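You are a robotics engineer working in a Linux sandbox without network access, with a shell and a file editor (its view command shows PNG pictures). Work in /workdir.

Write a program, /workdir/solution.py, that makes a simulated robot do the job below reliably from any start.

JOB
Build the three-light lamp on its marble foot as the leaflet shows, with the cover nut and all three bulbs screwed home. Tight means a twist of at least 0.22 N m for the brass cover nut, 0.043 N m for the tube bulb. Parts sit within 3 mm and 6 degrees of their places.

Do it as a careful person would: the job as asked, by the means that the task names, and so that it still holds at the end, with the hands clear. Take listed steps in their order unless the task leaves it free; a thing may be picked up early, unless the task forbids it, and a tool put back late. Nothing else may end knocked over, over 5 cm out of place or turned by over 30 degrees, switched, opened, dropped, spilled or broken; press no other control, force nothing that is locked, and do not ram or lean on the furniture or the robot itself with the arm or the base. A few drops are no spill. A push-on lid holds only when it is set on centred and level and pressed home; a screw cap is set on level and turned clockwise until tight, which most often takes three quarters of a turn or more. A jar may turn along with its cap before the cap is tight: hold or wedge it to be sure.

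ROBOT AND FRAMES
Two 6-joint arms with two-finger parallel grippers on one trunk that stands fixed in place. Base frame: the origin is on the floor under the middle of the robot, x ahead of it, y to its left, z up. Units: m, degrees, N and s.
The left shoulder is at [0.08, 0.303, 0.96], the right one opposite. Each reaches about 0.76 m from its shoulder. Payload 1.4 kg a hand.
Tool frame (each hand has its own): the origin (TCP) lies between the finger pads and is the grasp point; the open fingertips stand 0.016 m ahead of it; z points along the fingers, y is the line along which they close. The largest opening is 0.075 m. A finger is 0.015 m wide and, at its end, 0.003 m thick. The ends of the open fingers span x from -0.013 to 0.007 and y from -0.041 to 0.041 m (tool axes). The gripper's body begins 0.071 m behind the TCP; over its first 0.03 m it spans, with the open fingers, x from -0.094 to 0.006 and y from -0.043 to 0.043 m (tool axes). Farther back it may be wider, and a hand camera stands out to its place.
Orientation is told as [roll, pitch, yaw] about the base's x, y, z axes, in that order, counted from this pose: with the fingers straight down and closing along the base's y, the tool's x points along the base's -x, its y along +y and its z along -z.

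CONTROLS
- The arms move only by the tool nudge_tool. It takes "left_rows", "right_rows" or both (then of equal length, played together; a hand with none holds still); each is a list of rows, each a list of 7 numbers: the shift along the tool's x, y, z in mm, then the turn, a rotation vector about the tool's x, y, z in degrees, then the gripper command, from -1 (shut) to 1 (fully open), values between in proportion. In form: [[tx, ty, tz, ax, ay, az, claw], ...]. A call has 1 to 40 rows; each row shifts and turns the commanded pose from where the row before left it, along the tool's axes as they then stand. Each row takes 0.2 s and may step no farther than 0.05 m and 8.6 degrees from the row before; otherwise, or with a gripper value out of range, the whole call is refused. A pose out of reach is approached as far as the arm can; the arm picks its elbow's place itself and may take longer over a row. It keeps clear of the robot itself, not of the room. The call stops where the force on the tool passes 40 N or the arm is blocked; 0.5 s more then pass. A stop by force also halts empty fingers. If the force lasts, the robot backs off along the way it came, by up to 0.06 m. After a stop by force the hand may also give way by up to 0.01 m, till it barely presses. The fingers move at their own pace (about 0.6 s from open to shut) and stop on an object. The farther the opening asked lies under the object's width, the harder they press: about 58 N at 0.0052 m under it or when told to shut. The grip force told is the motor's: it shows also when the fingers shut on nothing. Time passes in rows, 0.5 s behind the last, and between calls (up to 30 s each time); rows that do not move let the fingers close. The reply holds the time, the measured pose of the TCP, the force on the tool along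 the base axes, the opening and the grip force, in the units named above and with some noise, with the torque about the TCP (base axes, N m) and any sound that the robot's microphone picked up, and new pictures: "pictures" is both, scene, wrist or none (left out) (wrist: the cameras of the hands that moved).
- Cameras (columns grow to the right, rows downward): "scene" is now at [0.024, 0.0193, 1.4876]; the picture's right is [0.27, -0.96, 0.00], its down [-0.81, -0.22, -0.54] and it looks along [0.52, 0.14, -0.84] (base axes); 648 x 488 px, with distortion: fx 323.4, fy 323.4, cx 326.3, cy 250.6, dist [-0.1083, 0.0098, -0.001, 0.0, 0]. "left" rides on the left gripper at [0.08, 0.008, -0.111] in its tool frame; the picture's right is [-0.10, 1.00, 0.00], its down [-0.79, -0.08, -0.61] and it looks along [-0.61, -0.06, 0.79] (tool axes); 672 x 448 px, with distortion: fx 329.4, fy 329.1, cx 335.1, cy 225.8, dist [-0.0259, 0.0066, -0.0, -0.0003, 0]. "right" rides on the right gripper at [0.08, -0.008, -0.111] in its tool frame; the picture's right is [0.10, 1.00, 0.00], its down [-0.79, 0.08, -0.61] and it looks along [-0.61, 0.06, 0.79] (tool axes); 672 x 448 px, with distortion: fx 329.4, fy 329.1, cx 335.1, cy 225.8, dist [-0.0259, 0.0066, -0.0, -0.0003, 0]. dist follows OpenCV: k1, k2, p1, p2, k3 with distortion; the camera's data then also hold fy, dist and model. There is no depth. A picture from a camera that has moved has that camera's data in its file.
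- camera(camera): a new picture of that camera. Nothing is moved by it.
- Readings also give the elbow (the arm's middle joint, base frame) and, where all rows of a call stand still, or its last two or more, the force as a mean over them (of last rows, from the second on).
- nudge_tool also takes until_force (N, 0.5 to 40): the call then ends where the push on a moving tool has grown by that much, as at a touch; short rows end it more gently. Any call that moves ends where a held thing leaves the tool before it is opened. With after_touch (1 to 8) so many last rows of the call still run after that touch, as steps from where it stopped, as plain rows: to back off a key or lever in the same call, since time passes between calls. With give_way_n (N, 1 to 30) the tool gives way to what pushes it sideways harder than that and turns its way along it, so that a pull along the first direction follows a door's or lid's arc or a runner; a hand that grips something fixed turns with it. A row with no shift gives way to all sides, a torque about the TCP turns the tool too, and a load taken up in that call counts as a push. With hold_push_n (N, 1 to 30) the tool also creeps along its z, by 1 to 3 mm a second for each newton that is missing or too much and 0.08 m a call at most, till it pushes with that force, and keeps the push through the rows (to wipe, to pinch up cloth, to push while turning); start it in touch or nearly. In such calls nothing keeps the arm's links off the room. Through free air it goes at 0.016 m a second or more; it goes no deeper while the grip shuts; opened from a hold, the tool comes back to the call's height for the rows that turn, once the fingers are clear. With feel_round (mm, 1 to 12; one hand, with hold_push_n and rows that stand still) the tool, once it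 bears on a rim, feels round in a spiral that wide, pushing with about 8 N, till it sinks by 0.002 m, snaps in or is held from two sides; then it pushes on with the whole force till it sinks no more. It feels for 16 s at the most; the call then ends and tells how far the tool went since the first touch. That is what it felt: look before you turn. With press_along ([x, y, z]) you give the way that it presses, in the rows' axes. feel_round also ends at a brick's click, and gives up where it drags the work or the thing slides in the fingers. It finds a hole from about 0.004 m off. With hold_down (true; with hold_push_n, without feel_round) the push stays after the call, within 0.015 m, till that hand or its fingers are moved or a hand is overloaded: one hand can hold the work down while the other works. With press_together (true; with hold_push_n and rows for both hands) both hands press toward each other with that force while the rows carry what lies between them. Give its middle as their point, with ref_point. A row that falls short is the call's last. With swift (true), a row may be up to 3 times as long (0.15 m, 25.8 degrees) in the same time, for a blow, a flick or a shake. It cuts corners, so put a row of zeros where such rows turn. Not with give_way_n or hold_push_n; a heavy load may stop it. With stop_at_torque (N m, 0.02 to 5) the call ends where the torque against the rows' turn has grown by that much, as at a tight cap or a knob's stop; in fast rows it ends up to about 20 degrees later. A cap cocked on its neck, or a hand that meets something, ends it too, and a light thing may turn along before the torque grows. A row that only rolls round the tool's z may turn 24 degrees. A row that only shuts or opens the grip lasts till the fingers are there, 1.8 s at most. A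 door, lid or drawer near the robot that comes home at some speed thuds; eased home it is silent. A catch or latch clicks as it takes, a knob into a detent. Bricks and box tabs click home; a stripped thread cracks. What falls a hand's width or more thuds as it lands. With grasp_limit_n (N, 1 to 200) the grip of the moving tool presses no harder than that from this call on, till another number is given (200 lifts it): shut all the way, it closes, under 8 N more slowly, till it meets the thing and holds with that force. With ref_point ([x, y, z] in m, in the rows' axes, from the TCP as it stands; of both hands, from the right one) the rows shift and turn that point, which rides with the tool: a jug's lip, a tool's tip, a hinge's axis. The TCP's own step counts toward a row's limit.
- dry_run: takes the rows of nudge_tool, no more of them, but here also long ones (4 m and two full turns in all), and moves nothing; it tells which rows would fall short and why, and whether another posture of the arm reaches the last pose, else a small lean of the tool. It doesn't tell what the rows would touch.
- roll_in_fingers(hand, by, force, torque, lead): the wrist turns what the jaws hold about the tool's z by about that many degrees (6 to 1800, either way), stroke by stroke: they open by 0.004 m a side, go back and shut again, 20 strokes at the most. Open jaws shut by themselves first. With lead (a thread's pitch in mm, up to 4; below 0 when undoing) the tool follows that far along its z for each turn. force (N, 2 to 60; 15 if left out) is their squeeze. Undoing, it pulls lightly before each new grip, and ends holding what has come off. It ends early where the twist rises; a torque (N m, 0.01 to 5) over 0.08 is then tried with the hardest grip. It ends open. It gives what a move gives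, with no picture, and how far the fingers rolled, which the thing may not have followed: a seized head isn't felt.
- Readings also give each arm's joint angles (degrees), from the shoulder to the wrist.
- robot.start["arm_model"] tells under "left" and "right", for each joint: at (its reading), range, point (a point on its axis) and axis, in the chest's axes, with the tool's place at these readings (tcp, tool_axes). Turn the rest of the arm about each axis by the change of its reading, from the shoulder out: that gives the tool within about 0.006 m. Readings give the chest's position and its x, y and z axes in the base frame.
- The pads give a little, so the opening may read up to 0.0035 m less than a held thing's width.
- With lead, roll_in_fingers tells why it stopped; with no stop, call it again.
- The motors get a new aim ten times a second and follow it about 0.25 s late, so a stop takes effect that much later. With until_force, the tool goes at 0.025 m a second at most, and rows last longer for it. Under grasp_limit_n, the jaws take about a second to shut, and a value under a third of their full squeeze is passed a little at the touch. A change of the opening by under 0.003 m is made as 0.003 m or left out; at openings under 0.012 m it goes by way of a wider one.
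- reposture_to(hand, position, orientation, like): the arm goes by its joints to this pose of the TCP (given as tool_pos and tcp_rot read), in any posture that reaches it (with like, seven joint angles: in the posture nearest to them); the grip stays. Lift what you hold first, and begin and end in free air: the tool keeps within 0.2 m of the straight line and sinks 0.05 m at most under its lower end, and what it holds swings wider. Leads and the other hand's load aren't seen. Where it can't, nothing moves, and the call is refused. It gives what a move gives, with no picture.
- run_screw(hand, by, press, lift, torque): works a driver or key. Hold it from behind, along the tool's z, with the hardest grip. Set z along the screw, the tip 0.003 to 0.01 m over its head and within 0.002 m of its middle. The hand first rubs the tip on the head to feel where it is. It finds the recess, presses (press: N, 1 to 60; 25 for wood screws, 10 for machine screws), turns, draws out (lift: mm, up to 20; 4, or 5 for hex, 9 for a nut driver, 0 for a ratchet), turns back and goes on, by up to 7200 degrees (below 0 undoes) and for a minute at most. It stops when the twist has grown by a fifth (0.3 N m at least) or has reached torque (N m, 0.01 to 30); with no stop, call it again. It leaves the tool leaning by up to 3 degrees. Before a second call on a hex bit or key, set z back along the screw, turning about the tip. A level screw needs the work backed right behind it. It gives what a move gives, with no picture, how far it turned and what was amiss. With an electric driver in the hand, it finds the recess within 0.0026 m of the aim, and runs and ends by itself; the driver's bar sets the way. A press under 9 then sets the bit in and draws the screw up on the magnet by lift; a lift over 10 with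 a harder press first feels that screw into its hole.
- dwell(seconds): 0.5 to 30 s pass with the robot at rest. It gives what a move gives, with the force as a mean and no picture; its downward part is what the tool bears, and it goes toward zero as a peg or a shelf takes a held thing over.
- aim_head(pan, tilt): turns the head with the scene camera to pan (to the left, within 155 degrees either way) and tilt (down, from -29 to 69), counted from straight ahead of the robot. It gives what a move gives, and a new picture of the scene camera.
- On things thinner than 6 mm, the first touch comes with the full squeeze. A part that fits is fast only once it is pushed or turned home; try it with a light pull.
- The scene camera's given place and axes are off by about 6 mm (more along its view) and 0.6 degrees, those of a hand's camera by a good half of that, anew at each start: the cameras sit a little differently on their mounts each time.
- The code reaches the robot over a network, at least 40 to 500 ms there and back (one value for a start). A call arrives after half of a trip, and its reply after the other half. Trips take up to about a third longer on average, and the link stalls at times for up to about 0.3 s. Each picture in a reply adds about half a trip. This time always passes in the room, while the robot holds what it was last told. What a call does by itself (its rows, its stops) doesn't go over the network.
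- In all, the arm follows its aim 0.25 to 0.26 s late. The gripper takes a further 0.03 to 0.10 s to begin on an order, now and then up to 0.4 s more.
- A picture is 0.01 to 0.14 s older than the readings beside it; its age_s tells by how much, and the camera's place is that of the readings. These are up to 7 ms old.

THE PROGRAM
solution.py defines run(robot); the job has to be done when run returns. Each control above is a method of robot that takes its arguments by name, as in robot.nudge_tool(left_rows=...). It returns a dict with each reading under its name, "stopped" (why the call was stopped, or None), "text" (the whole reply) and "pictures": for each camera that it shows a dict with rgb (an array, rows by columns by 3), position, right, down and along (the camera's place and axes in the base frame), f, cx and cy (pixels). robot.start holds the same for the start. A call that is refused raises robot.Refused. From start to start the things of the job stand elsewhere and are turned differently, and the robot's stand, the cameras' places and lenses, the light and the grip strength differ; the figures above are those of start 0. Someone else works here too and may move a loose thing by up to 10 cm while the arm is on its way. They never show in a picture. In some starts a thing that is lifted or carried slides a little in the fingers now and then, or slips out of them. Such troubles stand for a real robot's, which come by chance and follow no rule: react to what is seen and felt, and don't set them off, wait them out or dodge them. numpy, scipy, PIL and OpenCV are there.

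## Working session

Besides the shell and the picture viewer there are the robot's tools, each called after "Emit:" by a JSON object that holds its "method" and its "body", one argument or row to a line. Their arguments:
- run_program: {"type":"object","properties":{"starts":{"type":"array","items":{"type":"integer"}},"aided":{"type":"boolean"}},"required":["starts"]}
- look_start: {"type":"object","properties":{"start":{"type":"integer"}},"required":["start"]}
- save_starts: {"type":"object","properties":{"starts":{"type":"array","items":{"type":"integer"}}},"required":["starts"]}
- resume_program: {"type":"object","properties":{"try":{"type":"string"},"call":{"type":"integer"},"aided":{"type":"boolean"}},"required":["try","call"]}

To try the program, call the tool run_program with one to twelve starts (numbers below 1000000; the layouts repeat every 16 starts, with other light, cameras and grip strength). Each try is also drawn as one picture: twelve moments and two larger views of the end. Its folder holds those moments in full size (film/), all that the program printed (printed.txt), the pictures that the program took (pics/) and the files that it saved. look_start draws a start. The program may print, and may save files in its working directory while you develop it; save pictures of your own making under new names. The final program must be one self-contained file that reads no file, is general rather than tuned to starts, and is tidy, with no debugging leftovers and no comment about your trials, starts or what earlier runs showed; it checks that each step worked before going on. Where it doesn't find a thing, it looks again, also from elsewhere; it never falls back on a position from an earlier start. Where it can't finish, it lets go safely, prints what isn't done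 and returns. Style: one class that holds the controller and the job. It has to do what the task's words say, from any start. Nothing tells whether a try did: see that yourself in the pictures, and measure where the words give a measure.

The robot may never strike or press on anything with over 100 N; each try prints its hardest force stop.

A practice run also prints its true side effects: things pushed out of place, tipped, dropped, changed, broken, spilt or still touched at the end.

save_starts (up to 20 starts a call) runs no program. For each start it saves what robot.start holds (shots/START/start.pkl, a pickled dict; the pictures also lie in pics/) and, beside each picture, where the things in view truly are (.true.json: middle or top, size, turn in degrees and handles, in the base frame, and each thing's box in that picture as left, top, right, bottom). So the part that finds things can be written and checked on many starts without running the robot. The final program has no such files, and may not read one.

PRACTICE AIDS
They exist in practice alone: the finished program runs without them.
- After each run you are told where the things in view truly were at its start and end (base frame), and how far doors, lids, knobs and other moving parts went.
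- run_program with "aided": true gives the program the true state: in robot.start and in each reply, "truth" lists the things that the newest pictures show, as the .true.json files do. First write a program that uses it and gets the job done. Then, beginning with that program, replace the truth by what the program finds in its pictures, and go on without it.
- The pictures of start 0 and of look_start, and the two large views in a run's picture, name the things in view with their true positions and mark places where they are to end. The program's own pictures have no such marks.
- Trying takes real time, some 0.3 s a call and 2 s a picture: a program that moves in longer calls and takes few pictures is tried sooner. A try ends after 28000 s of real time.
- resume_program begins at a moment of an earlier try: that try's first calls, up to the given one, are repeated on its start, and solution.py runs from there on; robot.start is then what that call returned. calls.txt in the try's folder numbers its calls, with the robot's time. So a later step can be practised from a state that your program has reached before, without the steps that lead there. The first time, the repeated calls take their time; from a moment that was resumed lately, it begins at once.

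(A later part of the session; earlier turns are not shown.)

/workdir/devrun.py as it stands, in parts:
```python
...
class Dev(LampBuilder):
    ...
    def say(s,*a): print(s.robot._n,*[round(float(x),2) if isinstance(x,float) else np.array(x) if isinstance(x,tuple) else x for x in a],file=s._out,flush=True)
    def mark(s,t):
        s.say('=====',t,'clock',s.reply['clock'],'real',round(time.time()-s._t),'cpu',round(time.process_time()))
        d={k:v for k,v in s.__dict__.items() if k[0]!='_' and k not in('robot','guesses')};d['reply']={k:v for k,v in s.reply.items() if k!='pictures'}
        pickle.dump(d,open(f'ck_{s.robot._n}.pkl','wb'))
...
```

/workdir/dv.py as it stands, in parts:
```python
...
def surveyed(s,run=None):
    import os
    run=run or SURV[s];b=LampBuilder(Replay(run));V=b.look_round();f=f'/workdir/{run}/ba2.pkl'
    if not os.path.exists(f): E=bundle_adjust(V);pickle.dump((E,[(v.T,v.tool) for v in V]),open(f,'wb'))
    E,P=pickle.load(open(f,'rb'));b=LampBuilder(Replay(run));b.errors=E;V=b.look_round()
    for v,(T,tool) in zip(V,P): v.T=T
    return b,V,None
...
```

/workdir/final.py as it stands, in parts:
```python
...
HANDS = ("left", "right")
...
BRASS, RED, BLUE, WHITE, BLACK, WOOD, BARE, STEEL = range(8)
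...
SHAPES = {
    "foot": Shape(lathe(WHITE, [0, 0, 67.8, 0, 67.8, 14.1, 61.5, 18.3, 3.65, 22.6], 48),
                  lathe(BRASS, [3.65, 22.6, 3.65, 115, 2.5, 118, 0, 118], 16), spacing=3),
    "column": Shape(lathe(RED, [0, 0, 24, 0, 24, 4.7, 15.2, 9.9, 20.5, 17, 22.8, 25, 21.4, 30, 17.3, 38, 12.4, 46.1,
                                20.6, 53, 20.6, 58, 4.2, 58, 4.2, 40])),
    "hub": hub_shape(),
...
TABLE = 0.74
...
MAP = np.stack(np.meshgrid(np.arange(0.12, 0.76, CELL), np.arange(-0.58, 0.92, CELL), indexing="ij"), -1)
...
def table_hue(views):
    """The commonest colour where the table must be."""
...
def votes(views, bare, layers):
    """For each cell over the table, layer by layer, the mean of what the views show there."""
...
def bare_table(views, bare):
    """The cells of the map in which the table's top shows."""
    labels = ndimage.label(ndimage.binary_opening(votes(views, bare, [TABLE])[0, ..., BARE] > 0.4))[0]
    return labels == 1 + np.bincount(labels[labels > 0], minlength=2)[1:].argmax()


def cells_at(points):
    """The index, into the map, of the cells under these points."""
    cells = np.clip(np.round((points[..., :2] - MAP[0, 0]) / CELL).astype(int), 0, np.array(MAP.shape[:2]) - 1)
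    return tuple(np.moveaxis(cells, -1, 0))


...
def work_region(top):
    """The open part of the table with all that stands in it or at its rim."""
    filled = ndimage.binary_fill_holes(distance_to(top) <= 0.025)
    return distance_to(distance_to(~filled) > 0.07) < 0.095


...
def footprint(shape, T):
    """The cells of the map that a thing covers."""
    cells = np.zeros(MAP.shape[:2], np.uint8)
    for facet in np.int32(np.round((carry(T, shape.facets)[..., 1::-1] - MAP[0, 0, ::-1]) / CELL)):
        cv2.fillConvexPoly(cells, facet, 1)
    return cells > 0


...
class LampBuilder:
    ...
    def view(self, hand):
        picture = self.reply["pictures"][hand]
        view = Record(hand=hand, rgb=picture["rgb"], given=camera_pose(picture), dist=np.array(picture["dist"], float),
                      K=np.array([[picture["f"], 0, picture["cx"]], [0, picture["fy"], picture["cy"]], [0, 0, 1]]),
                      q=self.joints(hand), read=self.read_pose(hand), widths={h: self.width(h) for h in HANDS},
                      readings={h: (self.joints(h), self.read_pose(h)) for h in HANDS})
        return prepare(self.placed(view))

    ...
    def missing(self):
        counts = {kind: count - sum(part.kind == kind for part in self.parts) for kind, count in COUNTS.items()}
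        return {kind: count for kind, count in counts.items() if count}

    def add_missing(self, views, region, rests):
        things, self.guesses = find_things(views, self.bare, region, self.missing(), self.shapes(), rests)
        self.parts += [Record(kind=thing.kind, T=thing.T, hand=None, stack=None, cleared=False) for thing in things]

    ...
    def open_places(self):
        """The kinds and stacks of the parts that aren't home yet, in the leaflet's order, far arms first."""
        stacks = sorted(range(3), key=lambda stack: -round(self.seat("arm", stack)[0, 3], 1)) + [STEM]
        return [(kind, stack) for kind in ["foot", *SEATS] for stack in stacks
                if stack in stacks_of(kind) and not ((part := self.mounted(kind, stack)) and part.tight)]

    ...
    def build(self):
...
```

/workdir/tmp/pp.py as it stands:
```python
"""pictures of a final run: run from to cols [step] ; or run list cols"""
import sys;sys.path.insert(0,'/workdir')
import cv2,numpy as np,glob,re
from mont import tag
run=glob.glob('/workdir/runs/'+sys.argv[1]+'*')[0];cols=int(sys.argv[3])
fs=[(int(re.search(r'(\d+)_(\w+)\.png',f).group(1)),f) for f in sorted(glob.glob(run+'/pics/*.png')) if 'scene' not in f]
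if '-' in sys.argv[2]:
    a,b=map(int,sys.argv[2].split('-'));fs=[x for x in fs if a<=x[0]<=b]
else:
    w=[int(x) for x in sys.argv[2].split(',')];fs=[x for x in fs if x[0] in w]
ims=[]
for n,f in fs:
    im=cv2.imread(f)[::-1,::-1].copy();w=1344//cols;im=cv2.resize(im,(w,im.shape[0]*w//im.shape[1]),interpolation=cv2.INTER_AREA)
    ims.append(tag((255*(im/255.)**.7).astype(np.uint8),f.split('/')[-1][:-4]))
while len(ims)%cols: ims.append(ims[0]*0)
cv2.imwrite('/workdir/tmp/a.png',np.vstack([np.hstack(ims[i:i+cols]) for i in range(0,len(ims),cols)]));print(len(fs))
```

View /workdir/tmp/a.png

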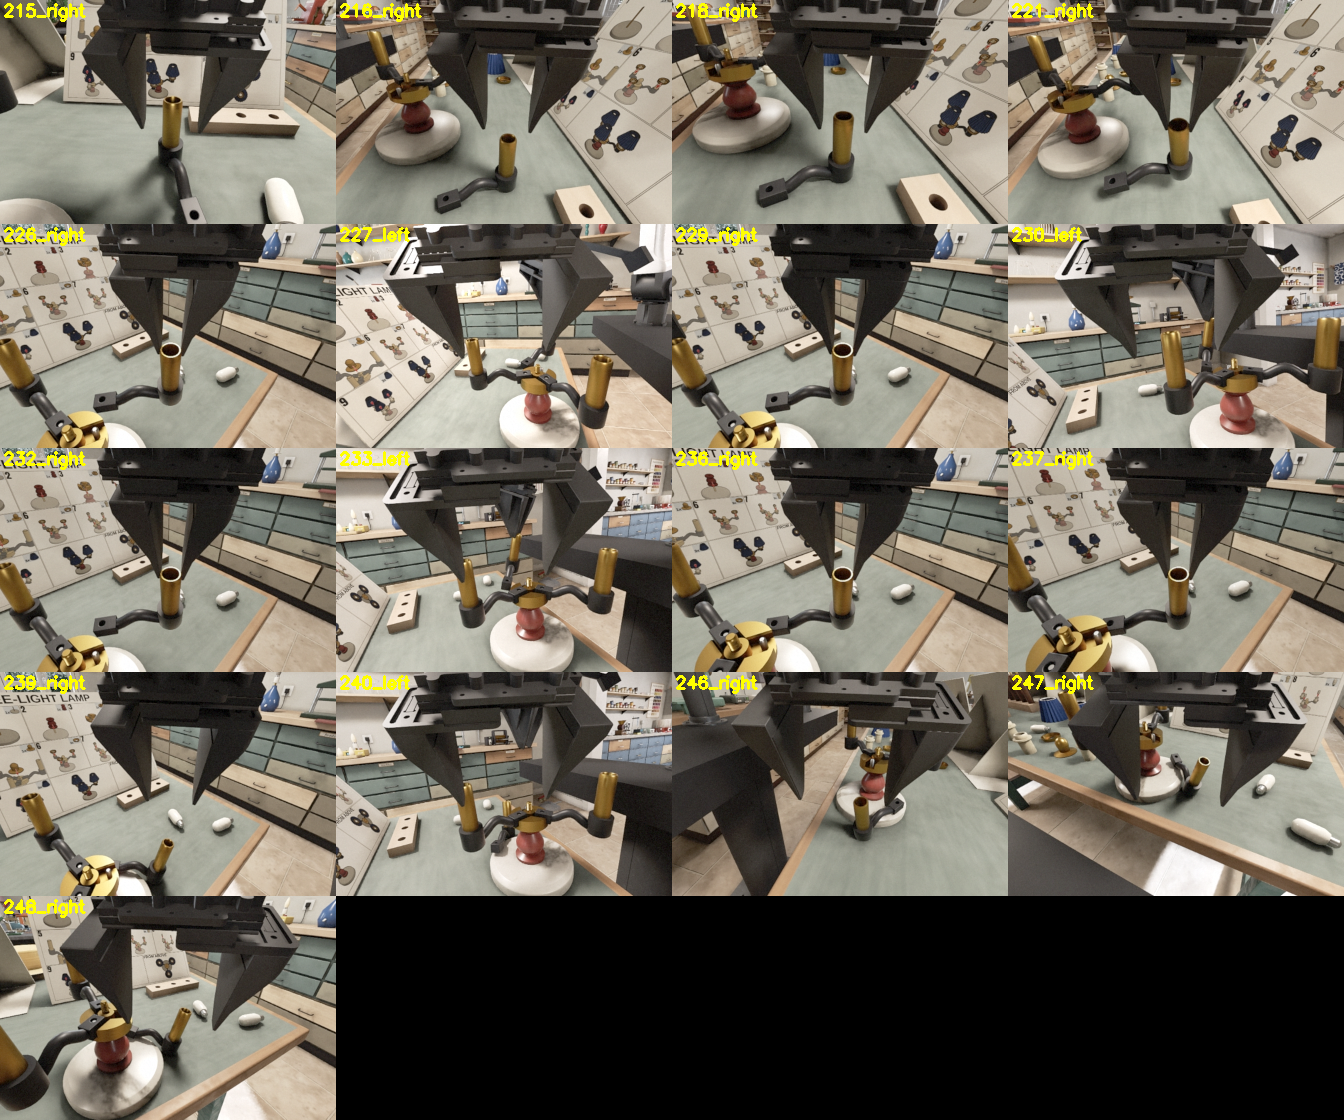

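```bash
cd /workdir && ls -l --time-style=full-iso solution.py runs/036_start*/film.png runs/036_start*/pics/001_left.png | awk '{print $7,$9}' | cut -c1-8,19-; ls runs/036_start66/pics | grep png | sed 's/.png//;s/_left/L/;s/_right/R/' | tail -75 | tr '\n' ' '; python tmp/pp.py 036_start66 753-800 6
```

```text
00:00:00 runs/036_start64/film.png
00:00:00 runs/036_start64/pics/001_left.png
00:00:00 runs/036_start65/film.png
00:00:00 runs/036_start65/pics/001_left.png
00:00:00 runs/036_start66/film.png
00:00:00 runs/036_start66/pics/001_left.png
00:00:00 runs/036_start67/film.png
00:00:00 runs/036_start67/pics/001_left.png
00:00:00 runs/036_start68/film.png
00:00:00 runs/036_start68/pics/001_left.png
00:00:00 runs/036_start69/film.png
00:00:00 runs/036_start69/pics/001_left.png
00:00:00 runs/036_start70/film.png
00:00:00 runs/036_start70/pics/001_left.png
00:00:00 runs/036_start71/film.png
00:00:00 runs/036_start71/pics/001_left.png
00:00:00 runs/036_start72/film.png
00:00:00 runs/036_start72/pics/001_left.png
00:00:00 runs/036_start73/film.png
00:00:00 runs/036_start73/pics/001_left.png
04:55:42 solution.py
660L 665L 669L 673L 677L 681L 685R 688R 691R 692R 697R 699R 701R 704R 705R 706L 708L 713L 718L 719R 722L 723L 725L 726R 728R 731R 735R 740R 744R 748R 752R 756R 760R 764L 768L 771L 777L 778L 779L 780L 782L 785L 790L 791L 792L 793L 795L 798L 802L 803R 805L 806R 808L 809R 813L 814L 816L 817R 819L 821L 824L 829L 830L 831L 832L 834L 837L 842L 843R 845L 846R 849L 850L 852L 853R 17
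```

View /workdir/tmp/a.png

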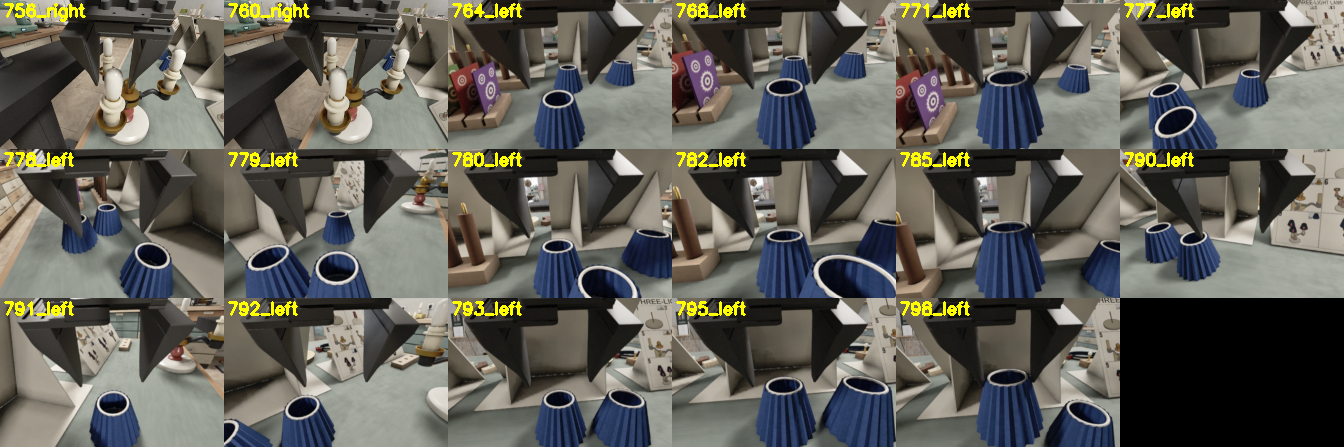

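```bash
cd /workdir && cat > solution.py <<'E'
import sys
sys.path.insert(0,'/workdir')
from devrun import *
class Enough(Exception): pass
class Short(Dev):
    def next_step(s):
        if s.open_places()[0][0]=='nut' or s.setbacks>1: s.mark('stop');raise Enough
        Dev.next_step(s)
def run(robot):
    b=Short(robot)
    try:
        b.build()
    except Enough: print('stopped')
    except Exception:
        b.say(traceback.format_exc());print('CRASH',traceback.format_exc()[-600:])
E
```

```text
(no output)
```

Emit:
{"method": "run_program", "body": {
  "starts": [70,73,69,86,89,78]
}}

```text
start 70: the program ran to its end; ended at 585 s after 179 calls; force stops 0; side effects: none; picture: runs/037_start70/film.png
truly, at the start (base frame, m): marble lamp foot middle [0.504, 0.19, 0.799], turned 74.0 degrees; turned red column middle [0.462, -0.143, 0.769], turned -97.0 degrees; brass arm hub middle [0.489, -0.005, 0.751], turned 86.0 degrees; black lamp arm middle [0.378, 0.046, 0.78], turned -157.0 degrees; brass drip cup middle [0.351, 0.515, 0.745], turned 156.0 degrees; cream candle sleeve middle [0.331, 0.397, 0.765], turned 177.0 degrees; indigo candle shade middle [0.391, 0.626, 0.775], turned 80.0 degrees; black lamp arm middle [0.324, -0.251, 0.78], turned 92.0 degrees; brass drip cup middle [0.434, 0.341, 0.745], turned -14.0 degrees; cream candle sleeve middle [0.345, 0.132, 0.765], turned 9.0 degrees; indigo candle shade middle [0.533, 0.65, 0.775], turned -48.0 degrees; black lamp arm middle [0.479, -0.22, 0.78], turned -157.0 degrees; brass drip cup middle [0.533, 0.348, 0.745], turned -103.0 degrees; cream candle sleeve middle [0.285, 0.262, 0.765], turned 126.0 degrees; indigo candle shade middle [0.528, 0.486, 0.775], turned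 -106.0 degrees; brass cover nut middle [0.336, -0.145, 0.761], turned -160.0 degrees
truly, at the end (base frame, m): marble lamp foot middle [0.363, 0.01, 0.799], turned 84.0 degrees; turned red column middle [0.363, 0.01, 0.793], turned -88.0 degrees; brass arm hub middle [0.363, 0.01, 0.833], turned 101.0 degrees; black lamp arm middle [0.424, 0.021, 0.868], turned 10.0 degrees; brass drip cup middle [0.351, 0.515, 0.745], turned 156.0 degrees; cream candle sleeve middle [0.331, 0.397, 0.765], turned 177.0 degrees; indigo candle shade middle [0.391, 0.626, 0.775], turned 80.0 degrees; black lamp arm middle [0.324, 0.057, 0.868], turned 130.0 degrees; brass drip cup middle [0.434, 0.341, 0.745], turned -14.0 degrees; cream candle sleeve middle [0.345, 0.132, 0.765], turned 9.0 degrees; black lamp arm middle [0.343, -0.049, 0.868], turned -110.0 degrees; cream candle sleeve middle [0.285, 0.262, 0.765], turned 126.0 degrees; brass cover nut middle [0.336, -0.145, 0.761], turned -160.0 degrees; tube bulb middle [0.525, -0.3, 0.752], turned -75.0 degrees; tube bulb middle [0.586, -0.149, 0.775], turned -92.0 degrees; tube bulb middle [0.567, 0.019, 0.752], turned 169.0 degrees
stopped

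start 73: the program ran to its end; ended at 524 s after 185 calls; force stops 0; side effects: none; picture: runs/037_start73/film.png
truly, at the start (base frame, m): marble lamp foot middle [0.497, 0.104, 0.799], turned -90.0 degrees; turned red column middle [0.328, 0.063, 0.769], turned 130.0 degrees; brass arm hub middle [0.32, -0.152, 0.751], turned -145.0 degrees; black lamp arm middle [0.282, -0.322, 0.78], turned -114.0 degrees; brass drip cup middle [0.4, 0.326, 0.745], turned 133.0 degrees; cream candle sleeve middle [0.324, 0.302, 0.765], turned -112.0 degrees; indigo candle shade middle [0.357, 0.557, 0.775], turned -4.0 degrees; black lamp arm middle [0.478, -0.124, 0.78], turned -73.0 degrees; brass drip cup middle [0.468, 0.235, 0.745], turned -59.0 degrees; cream candle sleeve middle [0.353, 0.427, 0.765], turned -158.0 degrees; indigo candle shade middle [0.525, 0.485, 0.775], turned -73.0 degrees; black lamp arm middle [0.558, -0.112, 0.78], turned 100.0 degrees; brass drip cup middle [0.555, 0.223, 0.745], turned -84.0 degrees; cream candle sleeve middle [0.374, 0.136, 0.765], turned 99.0 degrees; indigo candle shade middle [0.534, 0.344, 0.775], turned -83.0 degrees; brass cover nut middle [0.332, -0.027, 0.761], turned -158.0 degrees
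truly, at the end (base frame, m): marble lamp foot middle [0.364, -0.038, 0.799], turned -80.0 degrees; turned red column middle [0.364, -0.038, 0.793], turned 40.0 degrees; brass arm hub middle [0.364, -0.038, 0.833], turned -139.0 degrees; black lamp arm middle [0.424, -0.024, 0.868], turned 13.0 degrees; brass drip cup middle [0.4, 0.326, 0.745], turned 133.0 degrees; cream candle sleeve middle [0.324, 0.302, 0.765], turned -112.0 degrees; indigo candle shade middle [0.357, 0.557, 0.775], turned -4.0 degrees; black lamp arm middle [0.345, -0.097, 0.868], turned -107.0 degrees; brass drip cup middle [0.468, 0.235, 0.745], turned -59.0 degrees; black lamp arm middle [0.322, 0.008, 0.868], turned 132.0 degrees; brass drip cup middle [0.555, 0.223, 0.745], turned -84.0 degrees; cream candle sleeve middle [0.374, 0.136, 0.765], turned 99.0 degrees; indigo candle shade middle [0.534, 0.344, 0.775], turned -83.0 degrees; brass cover nut middle [0.373, 0.228, 0.761], turned -138.0 degrees; tube bulb middle [0.347, -0.323, 0.752], turned 165.0 degrees; tube bulb middle [0.433, -0.252, 0.752], turned -108.0 degrees
Setback: the bulb slipped out of the fingers.
stopped

start 69: the program ran to its end; ended at 484 s after 184 calls; force stops 0; side effects: none; picture: runs/037_start69/film.png
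truly, at the start (base frame, m): marble lamp foot middle [0.466, 0.114, 0.799], turned 92.0 degrees; turned red column middle [0.249, 0.016, 0.769], turned -8.0 degrees; brass arm hub middle [0.377, -0.354, 0.751], turned 163.0 degrees; black lamp arm middle [0.312, -0.25, 0.78], turned -158.0 degrees; brass drip cup middle [0.377, 0.302, 0.745], turned -13.0 degrees; cream candle sleeve middle [0.348, 0.186, 0.765], turned 165.0 degrees; indigo candle shade middle [0.308, 0.566, 0.775], turned -32.0 degrees; black lamp arm middle [0.315, 0.021, 0.78], turned 94.0 degrees; brass drip cup middle [0.452, 0.586, 0.745], turned -77.0 degrees; cream candle sleeve middle [0.288, 0.319, 0.765], turned -92.0 degrees; indigo candle shade middle [0.477, 0.481, 0.775], turned -85.0 degrees; black lamp arm middle [0.393, -0.059, 0.78], turned 120.0 degrees; brass drip cup middle [0.48, 0.229, 0.745], turned -83.0 degrees; cream candle sleeve middle [0.255, 0.204, 0.765], turned 96.0 degrees; indigo candle shade middle [0.478, 0.342, 0.775], turned -86.0 degrees; brass cover nut middle [0.5, -0.101, 0.761], turned 12.0 degrees
truly, at the end (base frame, m): marble lamp foot middle [0.357, 0.0, 0.799], turned 120.0 degrees; turned red column middle [0.357, 0.0, 0.793], turned 21.0 degrees; brass arm hub middle [0.357, -0.001, 0.833], turned -119.0 degrees; black lamp arm middle [0.304, 0.031, 0.868], turned 148.0 degrees; brass drip cup middle [0.377, 0.302, 0.745], turned -13.0 degrees; cream candle sleeve middle [0.348, 0.186, 0.765], turned 165.0 degrees; indigo candle shade middle [0.308, 0.566, 0.775], turned -32.0 degrees; black lamp arm middle [0.41, 0.031, 0.868], turned 32.0 degrees; brass drip cup middle [0.452, 0.586, 0.745], turned -77.0 degrees; cream candle sleeve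 middle [0.288, 0.319, 0.765], turned -92.0 degrees; indigo candle shade middle [0.477, 0.481, 0.775], turned -85.0 degrees; black lamp arm middle [0.357, -0.062, 0.868], turned -90.0 degrees; brass drip cup middle [0.48, 0.229, 0.745], turned -83.0 degrees; cream candle sleeve middle [0.255, 0.204, 0.765], turned 96.0 degrees; indigo candle shade middle [0.478, 0.342, 0.775], turned -86.0 degrees; brass cover nut middle [0.5, -0.101, 0.761], turned 12.0 degrees
Setback: the left hand was stopped.
stopped

start 86: the program ran to its end; ended at 483 s after 175 calls; force stops 0; side effects: none; picture: runs/037_start86/film.png
truly, at the start (base frame, m): marble lamp foot middle [0.504, 0.19, 0.799], turned 74.0 degrees; turned red column middle [0.462, -0.143, 0.769], turned -97.0 degrees; brass arm hub middle [0.489, -0.005, 0.751], turned 86.0 degrees; black lamp arm middle [0.378, 0.046, 0.78], turned -157.0 degrees; brass drip cup middle [0.351, 0.515, 0.745], turned 156.0 degrees; cream candle sleeve middle [0.331, 0.397, 0.765], turned 177.0 degrees; indigo candle shade middle [0.391, 0.626, 0.775], turned 80.0 degrees; black lamp arm middle [0.324, -0.251, 0.78], turned 92.0 degrees; brass drip cup middle [0.434, 0.341, 0.745], turned -14.0 degrees; cream candle sleeve middle [0.345, 0.132, 0.765], turned 9.0 degrees; indigo candle shade middle [0.533, 0.65, 0.775], turned -48.0 degrees; black lamp arm middle [0.479, -0.22, 0.78], turned -157.0 degrees; brass drip cup middle [0.533, 0.348, 0.745], turned -103.0 degrees; cream candle sleeve middle [0.285, 0.262, 0.765], turned 126.0 degrees; indigo candle shade middle [0.528, 0.486, 0.775], turned -106.0 degrees; brass cover nut middle [0.336, -0.145, 0.761], turned -160.0 degrees
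truly, at the end (base frame, m): marble lamp foot middle [0.363, -0.031, 0.799], turned 170.0 degrees; turned red column middle [0.363, -0.031, 0.793], turned 2.0 degrees; brass arm hub middle [0.363, -0.031, 0.833], turned 69.0 degrees; black lamp arm middle [0.352, 0.03, 0.868], turned 100.0 degrees; brass drip cup middle [0.351, 0.515, 0.745], turned 156.0 degrees; cream candle sleeve middle [0.331, 0.397, 0.765], turned 177.0 degrees; indigo candle shade middle [0.391, 0.626, 0.775], turned 80.0 degrees; black lamp arm middle [0.315, -0.07, 0.868], turned -141.0 degrees; brass drip cup middle [0.434, 0.341, 0.745], turned -14.0 degrees; cream candle sleeve middle [0.345, 0.132, 0.765], turned 9.0 degrees; indigo candle shade middle [0.533, 0.65, 0.775], turned -48.0 degrees; black lamp arm middle [0.421, -0.053, 0.868], turned -21.0 degrees; brass drip cup middle [0.533, 0.348, 0.745], turned -103.0 degrees; cream candle sleeve middle [0.285, 0.262, 0.765], turned 126.0 degrees; indigo candle shade middle [0.528, 0.486, 0.775], turned -106.0 degrees; brass cover nut middle [0.379, -0.191, 0.761], turned -153.0 degrees
stopped

start 89: the program ran to its end; ended at 488 s after 196 calls; force stops 0; side effects: none; picture: runs/037_start89/film.png
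truly, at the start (base frame, m): marble lamp foot middle [0.497, 0.104, 0.799], turned -90.0 degrees; turned red column middle [0.328, 0.063, 0.769], turned 130.0 degrees; brass arm hub middle [0.32, -0.152, 0.751], turned -145.0 degrees; black lamp arm middle [0.282, -0.322, 0.78], turned -114.0 degrees; brass drip cup middle [0.4, 0.326, 0.745], turned 133.0 degrees; cream candle sleeve middle [0.324, 0.302, 0.765], turned -112.0 degrees; indigo candle shade middle [0.357, 0.557, 0.775], turned -4.0 degrees; black lamp arm middle [0.478, -0.124, 0.78], turned -73.0 degrees; brass drip cup middle [0.468, 0.235, 0.745], turned -59.0 degrees; cream candle sleeve middle [0.353, 0.427, 0.765], turned -158.0 degrees; indigo candle shade middle [0.525, 0.485, 0.775], turned -73.0 degrees; black lamp arm middle [0.558, -0.112, 0.78], turned 100.0 degrees; brass drip cup middle [0.555, 0.223, 0.745], turned -84.0 degrees; cream candle sleeve middle [0.374, 0.136, 0.765], turned 99.0 degrees; indigo candle shade middle [0.534, 0.344, 0.775], turned -83.0 degrees; brass cover nut middle [0.332, -0.027, 0.761], turned -158.0 degrees
truly, at the end (base frame, m): marble lamp foot middle [0.364, -0.039, 0.799], turned -80.0 degrees; turned red column middle [0.364, -0.039, 0.793], turned 82.0 degrees; brass arm hub middle [0.365, -0.039, 0.833], turned -139.0 degrees; black lamp arm middle [0.425, -0.026, 0.868], turned 13.0 degrees; brass drip cup middle [0.4, 0.326, 0.745], turned 133.0 degrees; cream candle sleeve middle [0.324, 0.302, 0.765], turned -112.0 degrees; black lamp arm middle [0.346, -0.098, 0.868], turned -108.0 degrees; brass drip cup middle [0.468, 0.235, 0.745], turned -59.0 degrees; cream candle sleeve middle [0.353, 0.427, 0.765], turned -158.0 degrees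; indigo candle shade middle [0.525, 0.485, 0.775], turned -73.0 degrees; black lamp arm middle [0.324, 0.007, 0.868], turned 132.0 degrees; brass drip cup middle [0.555, 0.223, 0.745], turned -84.0 degrees; cream candle sleeve middle [0.374, 0.136, 0.765], turned 99.0 degrees; indigo candle shade middle [0.534, 0.344, 0.775], turned -83.0 degrees; brass cover nut middle [0.367, 0.231, 0.761], turned 170.0 degrees; tube bulb middle [0.347, -0.323, 0.752], turned 165.0 degrees
Setback: the column isn't where it was.
stopped

start 78: the program ran to its end; ended at 480 s after 170 calls; force stops 0; side effects: none; picture: runs/037_start78/film.png
truly, at the start (base frame, m): marble lamp foot middle [0.47, 0.046, 0.799], turned -93.0 degrees; turned red column middle [0.404, -0.171, 0.769], turned -93.0 degrees; brass arm hub middle [0.442, -0.083, 0.751], turned -153.0 degrees; black lamp arm middle [0.323, -0.167, 0.78], turned -91.0 degrees; brass drip cup middle [0.321, 0.266, 0.745], turned -176.0 degrees; cream candle sleeve middle [0.367, 0.349, 0.765], turned -110.0 degrees; indigo candle shade middle [0.295, 0.486, 0.775], turned -22.0 degrees; black lamp arm middle [0.265, -0.246, 0.78], turned -105.0 degrees; brass drip cup middle [0.333, 0.131, 0.745], turned -171.0 degrees; cream candle sleeve middle [0.253, 0.289, 0.765], turned -177.0 degrees; indigo candle shade middle [0.451, 0.504, 0.775], turned -107.0 degrees; black lamp arm middle [0.289, 0.029, 0.78], turned 87.0 degrees; brass drip cup middle [0.465, 0.173, 0.745], turned 160.0 degrees; cream candle sleeve middle [0.266, 0.371, 0.765], turned 142.0 degrees; indigo candle shade middle [0.469, 0.372, 0.775], turned 176.0 degrees; brass cover nut middle [0.39, -0.357, 0.761], turned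 -81.0 degrees
truly, at the end (base frame, m): marble lamp foot middle [0.344, 0.01, 0.799], turned -82.0 degrees; turned red column middle [0.344, 0.01, 0.793], turned -83.0 degrees; brass arm hub middle [0.344, 0.01, 0.833], turned -140.0 degrees; black lamp arm middle [0.304, 0.057, 0.868], turned 130.0 degrees; brass drip cup middle [0.321, 0.266, 0.745], turned -176.0 degrees; cream candle sleeve middle [0.367, 0.349, 0.765], turned -110.0 degrees; indigo candle shade middle [0.295, 0.486, 0.775], turned -22.0 degrees; black lamp arm middle [0.322, -0.048, 0.868], turned -111.0 degrees; brass drip cup middle [0.333, 0.131, 0.745], turned -171.0 degrees; cream candle sleeve middle [0.253, 0.289, 0.765], turned -177.0 degrees; indigo candle shade middle [0.451, 0.504, 0.775], turned -107.0 degrees; black lamp arm middle [0.405, 0.021, 0.868], turned 10.0 degrees; cream candle sleeve middle [0.266, 0.371, 0.765], turned 142.0 degrees; indigo candle shade middle [0.469, 0.372, 0.775], turned 176.0 degrees; brass cover nut middle [0.39, -0.357, 0.761], turned -81.0 degrees; tube bulb middle [0.308, -0.392, 0.752], turned -97.0 degrees
stopped
```

```bash
cd /workdir; cat dv.py tmp/m1.py; head -70 runs/037_start70/dev.txt | cut -c1-150 | grep -v "refit \(cup\|sleeve\|shade\|arm\|nut\|hub\|column\|foot\)"
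```

```text
"""offline helpers"""
import sys,pickle,time,glob
for f in sorted(glob.glob('/workdir/src/[ab]*.py')): exec(compile(open(f).read(),f,'exec'))
from devlib import load,rpy2R
from mont import montage,tag
np.set_printoptions(precision=2,suppress=True,linewidth=170)
def merged(run):
    L={};last={}
    for e in load('/workdir/'+run+'/log.pkl'):
        last={**last,'pictures':{},**e['r']};L[e['n']]=last
    return L
def readpose(r,h):
    T=pose(r[h+'_tool_pos']);T[:3,:3]=rpy2R(r[h+'_tcp_rot']);return T
def qof(r,h): return np.radians(np.array(r[h+'_joint angles'])[[0,1,3,4,5,6]])
def toolof(r,h,E): return corrected(h,qof(r,h),E[h])@readpose(r,h)
def cal(r,c,E):
    p=r['pictures'][c];v=Record(hand=c if c!='scene' else None,rgb=p['rgb'],given=camera_pose(p),K=np.array([[p['f'],0,p['cx']],[0,p['fy'],p['cy']],[0,0,1.]]),dist=np.array(p['dist'],float))
    v.T=v.given
    if v.hand:
        v.q=qof(r,c);v.read=readpose(r,c);m=corrected(c,v.q,E[c]);v.tool=m@v.read;v.T=seated(m@v.given,v.tool,E[c][6:12])
    v.hands=[s for h in HANDS for s in hand_shapes(toolof(r,h,E),r[h+'_gripper_width'])]
    return prepare(v)
def draw(v,things,size=400,t='',others=(),pad=1.25,about=None):
    """crop round the first thing with outlines"""
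    sh,T=things[0][:2];px=project(v,carry(T,sh.corners))[0] if about is None else project(v,about)[0]
    lo,hi=np.maximum(px.min(0),0),np.minimum(px.max(0),v.rgb.shape[1::-1]);c=(lo+hi)/2;w=max((hi-lo).max()*pad,30);s=size/w*(-1 if v.hand else 1)
    A=np.c_[np.eye(2)*s,size/2-s*c];im=cv2.warpAffine(v.rgb[:,:,::-1].copy(),A,(size,size),flags=cv2.INTER_CUBIC);im=(255*(im/255.)**.65).astype(np.uint8)
    for k,(sh,T) in enumerate(things):
        l=outline(v,sh,T,[x for j,x in enumerate(things) if j!=k]+list(others))
        if len(l.points):
            for p in project(v,carry(T,l.points))[0]@A[:,:2].T+A[:,2]: cv2.circle(im,(int(p[0]*16),int(p[1]*16)),16,[(0,255,0),(255,0,255),(0,255,255),(255,255,0)][k%4],-1,cv2.LINE_AA,4)
    return tag(im,t)
KIND={'foot':'foot','column':'column','hub':'hub','lamp arm':'arm','nut':'nut','cup':'cup','sleeve':'sleeve','shade':'shade','bulb':'bulb'}
def truths(tr):
    out=[]
    for t in tr:
        k=[v for n,v in KIND.items() if n in t['name']]
        if not k: continue
        k=k[0];T=upright(*t['centre'][:2],t['foot_top_z'][0],t['yaw']*DEG)
        if k=='arm': T=T@pose((.035,0,0))
        if k=='hub': T=T@upright(0,0,0,30*DEG)
        out.append((k,T,t))
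    return out
exec(compile(''.join(open(f).read() for f in sorted(glob.glob('/workdir/src/[c-y]*.py'))),'cls','exec'))
class Replay:
    class Refused(Exception): pass
    def __init__(s,run): s.L=load('/workdir/'+run+'/log.pkl');s.start=s.L[0]['r'];s._n=0
    def __getattr__(s,name):
        def g(**kw):
            s._n+=1;return s.L[s._n]['r']
        return g
def shot_truth(s):
    import json;out={}
    for f in glob.glob(f'/workdir/shots/{s}/pics/*.true.json'):
        J=json.load(open(f));J=J if isinstance(J,list) else J[[k for k in J if isinstance(J[k],list)][0]]
        for t in J: out[(t['name'],tuple(t['centre']))]=t
    return truths(list(out.values()))
SURV={0:'runs/009_start0',**{s:f'runs/010_start{s}' for s in (2,6,7,11,14)},**{s:f'runs/012_start{s}' for s in (1,3,4,5,8,9,10,12,13,15)}}
def surveyed(s,run=None):
    import os
    run=run or SURV[s];b=LampBuilder(Replay(run));V=b.look_round();f=f'/workdir/{run}/ba2.pkl'
    if not os.path.exists(f): E=bundle_adjust(V);pickle.dump((E,[(v.T,v.tool) for v in V]),open(f,'wb'))
    E,P=pickle.load(open(f,'rb'));b=LampBuilder(Replay(run));b.errors=E;V=b.look_round()
    for v,(T,tool) in zip(V,P): v.T=T
    return b,V,None
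def stated(s):
    b=LampBuilder.__new__(LampBuilder);b.__dict__.update(pickle.load(open('/workdir/'+SURV[s]+'/state.pkl','rb')));b.dice=np.random.default_rng(0)
    b.trim={h:np.zeros(6) for h in HANDS};b.opening={h:.075 for h in HANDS}
    for p in b.parts: p.stack=None
    return b
LampBuilder.say=lambda s,*a:print(*a)
LampBuilder.heard=LampBuilder.mark=LampBuilder.show=lambda s,*a:None
import sys;sys.path.insert(0,'/workdir')
from dv import *
def builder(run,ck):
    b=LampBuilder.__new__(LampBuilder);b.__dict__.update(pickle.load(open(f'/workdir/runs/{run}/ck_{ck}.pkl','rb')));b.errors={h:np.r_[e,np.zeros(19-len(e))] for h,e in b.errors.items()};return b
def viewof(b,L,n,h):
    b.reply=L[n];return b.view(h)
if __name__=='__main__':
    b=builder('013_start1',18);L=merged('runs/013_start1');ims=[]
    for n,h in ((42,'left'),(41,'right')):
        v=viewof(b,L,n,h);F=b.base(STEM).T
        f=search([v],SHAPES['foot'],F,freedom(F[:3,3],np.eye(3)*2*MM))
        print((f.T-F)[:3,3]*1000)
        c=project(v,carry(f.T,np.array([0,0,.022])))[0];s=-12;A=np.c_[np.eye(2)*s,250-s*c]
        im=cv2.warpAffine(v.rgb[:,:,::-1].copy(),A,(500,500),flags=cv2.INTER_CUBIC)
        for z in (18,21,24,27):
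            a=np.arange(24)*15*DEG
            for p in project(v,carry(f.T,np.c_[3.6*np.cos(a),3.6*np.sin(a),0*a+z]*MM))[0]@A[:,:2].T+A[:,2]: cv2.circle(im,(int(p[0]),int(p[1])),1,{18:(0,0,255),21:(0,255,0),24:(255,0,0),27:(0,0,0)}[z],-1)
        ims.append(im)
    montage(ims,2)
11 found [] {'block': 1, 'hub': 1, 'arm': 1, 'bulb': 2}
11 refit bulb 0.41 760 [-1.6 -0.1 -0.7]
11 found [('arm', 0.71, 0), ('hub', 0.69, 0), ('bulb', 0.6, 90)] {'block': 1, 'bulb': 1}
11 refit bulb 0.71 639 [18.1 62.5 -0.1]
11 refit bulb 0.52 638 [-0.3 -0.1  0.3]
11 view left 2.6 [-84.1  35.8  37.7]
11 view right 0.0 [-85.8  45.1  27.3]
12 view left 11.92 [-60.9  33.4  50.3]
12 view right 0.0 [ 6.2 44.2 27.2]
13 view left 0.01 [-87.3  44.8  27.3]
13 view right 0.02 [75.4 45.  27.2]
14 view left 8.32 [-51.8  37.8  27.5]
14 view right 2.79 [101.7  44.7  27. ]
15 view left 0.0 [-117.7   46.1   27.1]
15 view right 0.02 [93.  44.5 27. ]
16 view left 0.02 [-68.8  44.3  27.6]
16 view right 0.02 [ 4.3 42.5 27. ]
17 view left 0.02 [-77.3  44.7  27. ]
17 view right 0.19 [95.7 37.4 28.4]
18 view left 0.0 [-12.3  45.8  27.3]
18 view right 0.08 [89.1 42.7 27. ]
19 view left 2.72 [68.  49.1 27.4]
19 view right 6.63 [32.5 40.1 38.3]
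20 view left 5.33 [-30.3  44.8  27. ]
20 view right 8.85 [54.8 38.3 28.9]
21 view left 0.02 [71.1 46.  27.8]
21 view right 4.54 [61.7 35.3 37.4]
22 view left 0.0 [-68.1  44.4  27.3]
22 view right inf None
23 view left 0.01 [22.8 43.4 27.2]
23 view right inf None
24 view left 0.01 [-1.6 43.8 27.1]
24 view right inf None
25 view left 0.0 [131.2  44.5  27.4]
25 view right inf None
26 view left 0.02 [47.8 47.3 27.3]
26 view right inf None
```

```bash
cd /workdir && cat src/b2_fit.py
```

```text
# ---------------------------------------------------------------- fitting shapes to pictures

def prepare(view):
    """Adds to a view its tones (light and two colour differences) and a map of its edges' directions."""
    r, g, b = np.moveaxis(np.sqrt((view.rgb.astype(np.float32) + 6) / 261), -1, 0)
    view.tones = np.dstack([cv2.GaussianBlur((r + 2 * g + b) / 4, (0, 0), 0.6),
                            cv2.GaussianBlur(np.dstack([r - g, 0.6 * (b - g)]), (0, 0), 0.9)])
    gx, gy = (cv2.Scharr(view.tones, cv2.CV_32F, *d, scale=1 / 32) for d in ((1, 0), (0, 1)))
    xx, xy, yy = (gx * gx).sum(-1), (gx * gy).sum(-1), (gy * gy).sum(-1)
    view.grain = max(float(np.sqrt(np.percentile(xx + yy, 30))), 0.002)
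    view.ridges = np.dstack([xx - yy, 2 * xy]) / (xx + yy + (3 * view.grain) ** 2)[..., None]
    return view


def painted(view, things):
    """Which pixels the things, given as (shape, pose), cover."""
    mask = np.zeros(view.rgb.shape[:2], np.uint8)
    for shape, T in things:
        pixels, depth = project(view, carry(T, shape.facets.reshape(-1, 3)))
        for facet in np.int32(pixels.reshape(-1, 4, 2)[depth.reshape(-1, 4).min(1) > 0.01]):
            cv2.fillConvexPoly(mask, facet, 1)
    return mask


def sample(image, pixels):
    flat = np.float32(pixels).reshape(-1, pixels.shape[-2], 2)
    found = [cv2.remap(image, flat[k:k + 30000], None, cv2.INTER_LINEAR) for k in range(0, len(flat), 30000)]
    return np.concatenate(found).reshape(pixels.shape[:-1] + image.shape[2:])


def in_picture(view, pixels, depth):
    size = np.array(view.rgb.shape[1::-1])
    return (depth > 0.03) & (np.abs(pixels - size / 2) < size / 2 - 4).all(-1)


def hidden(eye, points, things):
    """Which points lie behind one of the things, given as (shape, pose)."""
    covered = np.zeros(len(points), bool)
    for shape, T in things:
        local = carry(inv(T), np.vstack([eye, points]))
        rays, middle = local[1:] - local[0], shape.middle - local[0]
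        near = np.flatnonzero(~covered & (norm(np.cross(unit(rays), middle)) < shape.radius))
        if len(near):
            facets = shape.facets - local[0]
            offset = (facets.mean(1) * shape.normals).sum(1)
            facets, planes = facets[offset < -1e-6], (shape.normals / np.minimum(offset, -1e-6)[:, None])[offset < -1e-6]
            walls = np.cross(facets, np.roll(facets, -1, 1))
            hit = np.float32(rays[near] - 1.5 * MM * unit(rays[near])) @ np.float32(planes.T) > 1
            for k in range(4):
                hit &= np.float32(rays[near]) @ np.float32(walls[:, k].T) <= 0
            covered[near] = hit.any(1)
    return covered


def outline(view, shape, T, others=(), most=300):
    """Spots on the shape's edges that show in the view, and the pixels of edge that each stands for."""
    eye = carry(inv(T), view.T[:3, 3])
    facing = (shape.sides @ (eye - shape.spots)[..., None])[..., 0] > 0
    spots = np.flatnonzero((facing[:, 0] != facing[:, 1]) | (shape.crease & facing[:, 0]))
    points = carry(T, shape.spots[spots])
    pixels, depth = project(view, points)
    run = project(view, points + shape.along[spots] @ T[:3, :3].T * shape.lengths[spots, None])[0] - pixels
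    keep = np.flatnonzero(in_picture(view, pixels, depth) & (norm(run) > 0.2))
    stride = max(1.0, len(keep) / (2 * most))
    keep = keep[np.arange(0, len(keep) - 0.5, stride).astype(int)]
    keep = keep[~hidden(view.T[:3, 3], points[keep], [*view.hands, *others, (shape, T)])]
    return Record(spots=spots[keep], points=shape.spots[spots[keep]], weights=stride * norm(run[keep]),
                  normals=unit(run[keep]) @ [[0, 1], [-1, 0]])


def agreement(ridges, line, pixels):
    """How well an outline at these pixels lies on a picture's edges: the sum over its length, each pixel up to 1."""
    x, y = line.normals.T
    found = sample(ridges, pixels)
    return found.reshape(found.shape[:-2] + (-1,)) @ np.float32(np.c_[x * x - y * y, 2 * x * y] * line.weights[:, None]).ravel()


def freedom(about, shifts=(), turns=()):
    """The ways a thing may have moved, one a row: shifts, and turns about a point, each of its likely size."""
    return np.array([np.r_[s, 0, 0, 0] for s in shifts] + [np.r_[np.cross(about, t), t] for t in turns])


def screwed(twist):
    motion = np.zeros((4, 4))
    motion[:3, :3], motion[:3, 3] = skew(twist[3:]), twist[:3]
    return linalg.expm(motion)


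def edge_misses(view, line, T, reach):
    """How far along its normal each spot of an outline finds an edge, and how clearly."""
    steps = np.arange(-np.ceil(2 * reach) - 1, np.ceil(2 * reach) + 1.1, 0.5)
    pixels = project(view, carry(T, line.points))[0][:, None] + steps[:, None] * line.normals[:, None]
    across = line.normals[:, None] @ [[0, 1], [-1, 0]]
    tones = sum(sample(view.tones, pixels + k * across) for k in (-1, 0, 1)) / 3
    slope = norm(tones[:, 2:] - tones[:, :-2])
    peak = (slope[:, 1:-1] >= slope[:, :-2]) & (slope[:, 1:-1] > slope[:, 2:])
    merit = peak * np.sqrt(slope[:, 1:-1]) * np.exp(-0.5 * (steps[2:-2] / reach) ** 2)
    best, rows = merit.argmax(1) + 1, np.arange(len(merit))
    a, b, c = (slope[rows, best + k] for k in (-1, 0, 1))
    misses = steps[best + 1] + np.clip(0.25 * (a - c) / np.minimum(a - 2 * b + c, -1e-9), -0.5, 0.5)
    return misses, peak.any(1) * b * b / (b * b + (4 * view.grain) ** 2)


def fit(views, shape, T, free, others=(), start=None, reach=2.5):
    """Moves a shape from T, in the ways that are free, till it lies on the edges in the views.

    Returns its pose, the freedom that is left, the share of its outline found and that outline's length."""
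    amounts = np.zeros(len(free)) if start is None else np.array(start, float)
    for step in range(9):
        now = screwed(amounts @ free) @ T
        if step % 3 == 0:
            lines = [(view, line) for view in views if len((line := outline(view, shape, now, others)).points)]
        H, pull, width = np.eye(len(free)), -amounts, max(1.0, reach * 0.8 ** step)
        for view, line in lines:
            points = carry(now, line.points)
            rates = (line.normals[:, None] @ pixel_rates(view.T, view.K[0, 0], points))[:, 0]
            rates = np.c_[rates, np.cross(points, rates)] @ free.T
            misses, clear = edge_misses(view, line, now, width)
            weights = 0.5 * line.weights * clear / (1 + (1.6 * misses / width) ** 2) ** 2
            H, pull = H + rates.T @ (weights[:, None] * rates), pull + rates.T @ (weights * misses)
        amounts = amounts + np.linalg.solve(H, pull)
    now, length = screwed(amounts @ free) @ T, sum(line.weights.sum() for _, line in lines)
    found = sum(agreement(view.ridges, line, project(view, carry(now, line.points))[0]) for view, line in lines)
    return Record(T=now, free=np.linalg.solve(np.linalg.cholesky(H), free), amounts=amounts,
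                  share=float(found / max(length, 1)), length=length)


def likeliest(fits):
    """The fit that explains most. Outline that a fit hides counts as poorly found, so hiding a dim edge doesn't pay."""
    longest = max(found.length for found in fits) + 1
    return max(fits, key=lambda found: (found.share - 0.25) * found.length / longest - 0.006 * found.amounts @ found.amounts)


def search(views, shape, T, free, others=(), span=2.5, tries=3):
    """Like fit, but first scans the three freedoms that show most, out to `span` times their likely size."""
    lines = [(view, line) for view in views if len((line := outline(view, shape, T, others, 50)).points)]
    if not lines:
        return Record(T=T, free=free, amounts=np.zeros(len(free)), share=0.0, length=0.0)
    rates = []
    for view, line in lines:
        points = carry(T, line.points)
        rates.append(pixel_rates(view.T, view.K[0, 0], points) @ (free[:, :3].T - skew(points) @ free[:, 3:].T))
    across = np.vstack([(line.normals[:, None] @ rate)[:, 0] for (_, line), rate in zip(lines, rates)])
    _, sizes, ways = np.linalg.svd(across / np.sqrt(len(across)))
    steps = [int(min(span * size / 1.2, most)) for size, most in zip(sizes, (16, 12, 4))]
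    grid = np.stack(np.meshgrid(*[np.arange(-n, n + 1) * span / max(n, 1) for n in steps], indexing="ij"), -1)
    amounts = grid @ ways[:len(steps)]
    merit = sum(agreement(cv2.GaussianBlur(view.ridges, (0, 0), 0.9), line,
                          np.float32(project(view, carry(T, line.points))[0])
                          + np.tensordot(np.float32(amounts), np.float32(rate), (-1, -1)))
                for (view, line), rate in zip(lines, rates))
    merit = merit / sum(line.weights.sum() for _, line in lines) - 0.008 * (grid ** 2).sum(-1)
    peaks = np.argwhere((merit == ndimage.maximum_filter(merit, 3)) & (merit >= min(0.6 * merit.max() - 0.03, merit.max())))
    peaks = sorted(map(tuple, peaks), key=lambda peak: -merit[peak])[:tries]
    return likeliest([fit(views, shape, T, free, others, amounts[peak]) for peak in peaks])
```

```bash
cd /workdir && cat > tmp/d3.py <<'E'
import sys;sys.path.insert(0,'/workdir/tmp')
from d1 import *
run='runs/'+sys.argv[1]
b,V,X=surveyed(0,run)
for h in HANDS: print(h,np.degrees(b.errors[h][:6]),b.errors[h][6:9]*1000,np.degrees(b.errors[h][9:12]),b.errors[h][12:]*1000)
b.bare={hand: table_hue([view for view in V if view.hand == hand]) for hand in HANDS};print(b.bare)
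top=bare_table(V,b.bare);b.region=work_region(top)
b.add_missing(V,b.region,usual_rests)
for g in sorted(b.guesses,key=lambda g:-g.merit):
    if g.kind in b.missing() or g.kind in('bulb','block'): print(g.kind,g.T[:3,3].round(3),round(g.share,2),round(g.colour,2),round(g.merit,2),b.region[cells_at(g.T[:3,3])])
im=np.zeros(MAP.shape[:2]+(3,),np.uint8);im[b.region]=(90,40,40);im[top]=(70,110,70)
vol=votes(V,b.bare,[TABLE+.015])[0]
for p in b.parts: im[footprint(SHAPES[p.kind],p.T)]=(200,200,200)
ims=[cv2.resize(x[::-1,::-1],None,fx=2,fy=2,interpolation=0) for x in (im,np.uint8(255*vol[...,[WOOD,WHITE,BRASS]].clip(0,1)))]
a=np.hstack(ims);R=[v for v in V if v.hand=='right'];c=np.hstack([cv2.resize(R[k].rgb[::-1,::-1,::-1],(a.shape[1]//3,a.shape[1]*2//9)) for k in (2,3,6)])
cv2.imwrite('tmp/a.png',np.vstack([a,c]))
E
python tmp/d3.py 037_start70 | cut -c1-200 | head -50
```

```text
left [-0.15  0.62  0.19 -0.44  0.38  1.85] [ 4.93  1.86 -3.94] [ 0.09  0.5  -0.1 ] [-126.11    0.35   -1.24    0.94    1.54   -0.08    1.52]
right [-0.33  0.51 -0.09 -3.81 -1.02  3.73] [ 0.39  0.46 -0.27] [-0.08  0.31  0.1 ] [-60.16 -11.96  -2.66  -0.94  -3.7    0.07  -3.19]
{'left': array([-0.05, -0.07,  4.88], dtype=float32), 'right': array([-0.04, -0.08,  5.21], dtype=float32)}
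found [] {'block': 1, 'hub': 1, 'arm': 1, 'bulb': 2}
arm [ 0.32 -0.22  0.74] 0.59 0.46 0.72 True
arm [0.34 0.03 0.74] 0.54 0.44 0.67 True
bulb [ 0.56 -0.01  0.75] 0.45 0.52 0.6 True
arm [ 0.32 -0.22  0.74] 0.46 0.34 0.56 True
arm [ 0.32 -0.22  0.74] 0.46 0.34 0.56 True
arm [0.34 0.03 0.74] 0.45 0.32 0.55 True
arm [ 0.32 -0.22  0.74] 0.44 0.32 0.54 True
arm [ 0.32 -0.22  0.74] 0.42 0.3 0.52 True
hub [ 0.48 -0.01  0.74] 0.38 0.41 0.5 True
bulb [ 0.49 -0.31  0.75] 0.34 0.38 0.45 True
bulb [0.56 0.2  0.75] 0.33 0.38 0.44 True
arm [ 0.44 -0.23  0.74] 0.34 0.33 0.44 True
bulb [0.55 0.16 0.75] 0.29 0.35 0.4 True
bulb [0.6  0.48 0.75] 0.28 0.33 0.38 True
arm [ 0.32 -0.22  0.74] 0.26 0.33 0.36 True
block [0.63 0.07 0.74] 0.28 0.27 0.36 True
arm [ 0.44 -0.24  0.74] 0.23 0.32 0.33 True
bulb [0.29 0.29 0.75] 0.2 0.41 0.32 True
hub [0.42 0.34 0.74] 0.22 0.33 0.32 True
block [ 0.62 -0.09  0.74] 0.2 0.37 0.3 False
hub [0.52 0.36 0.74] 0.2 0.34 0.3 True
bulb [0.52 0.14 0.75] 0.19 0.37 0.3 True
hub [ 0.33 -0.14  0.74] 0.14 0.52 0.29 True
bulb [0.35 0.37 0.75] 0.15 0.42 0.28 True
hub [0.35 0.51 0.74] 0.14 0.43 0.27 True
hub [0.33 0.52 0.74] 0.15 0.4 0.27 True
block [ 0.6  -0.2   0.74] 0.17 0.28 0.26 True
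bulb [0.51 0.15 0.75] 0.13 0.36 0.24 True
bulb [0.36 0.1  0.75] 0.1 0.43 0.23 True
block [ 0.6  -0.21  0.74] 0.14 0.31 0.23 True
block [ 0.59 -0.14  0.74] 0.11 0.3 0.2 True
block [0.64 0.34 0.74] 0.09 0.28 0.18 True
```

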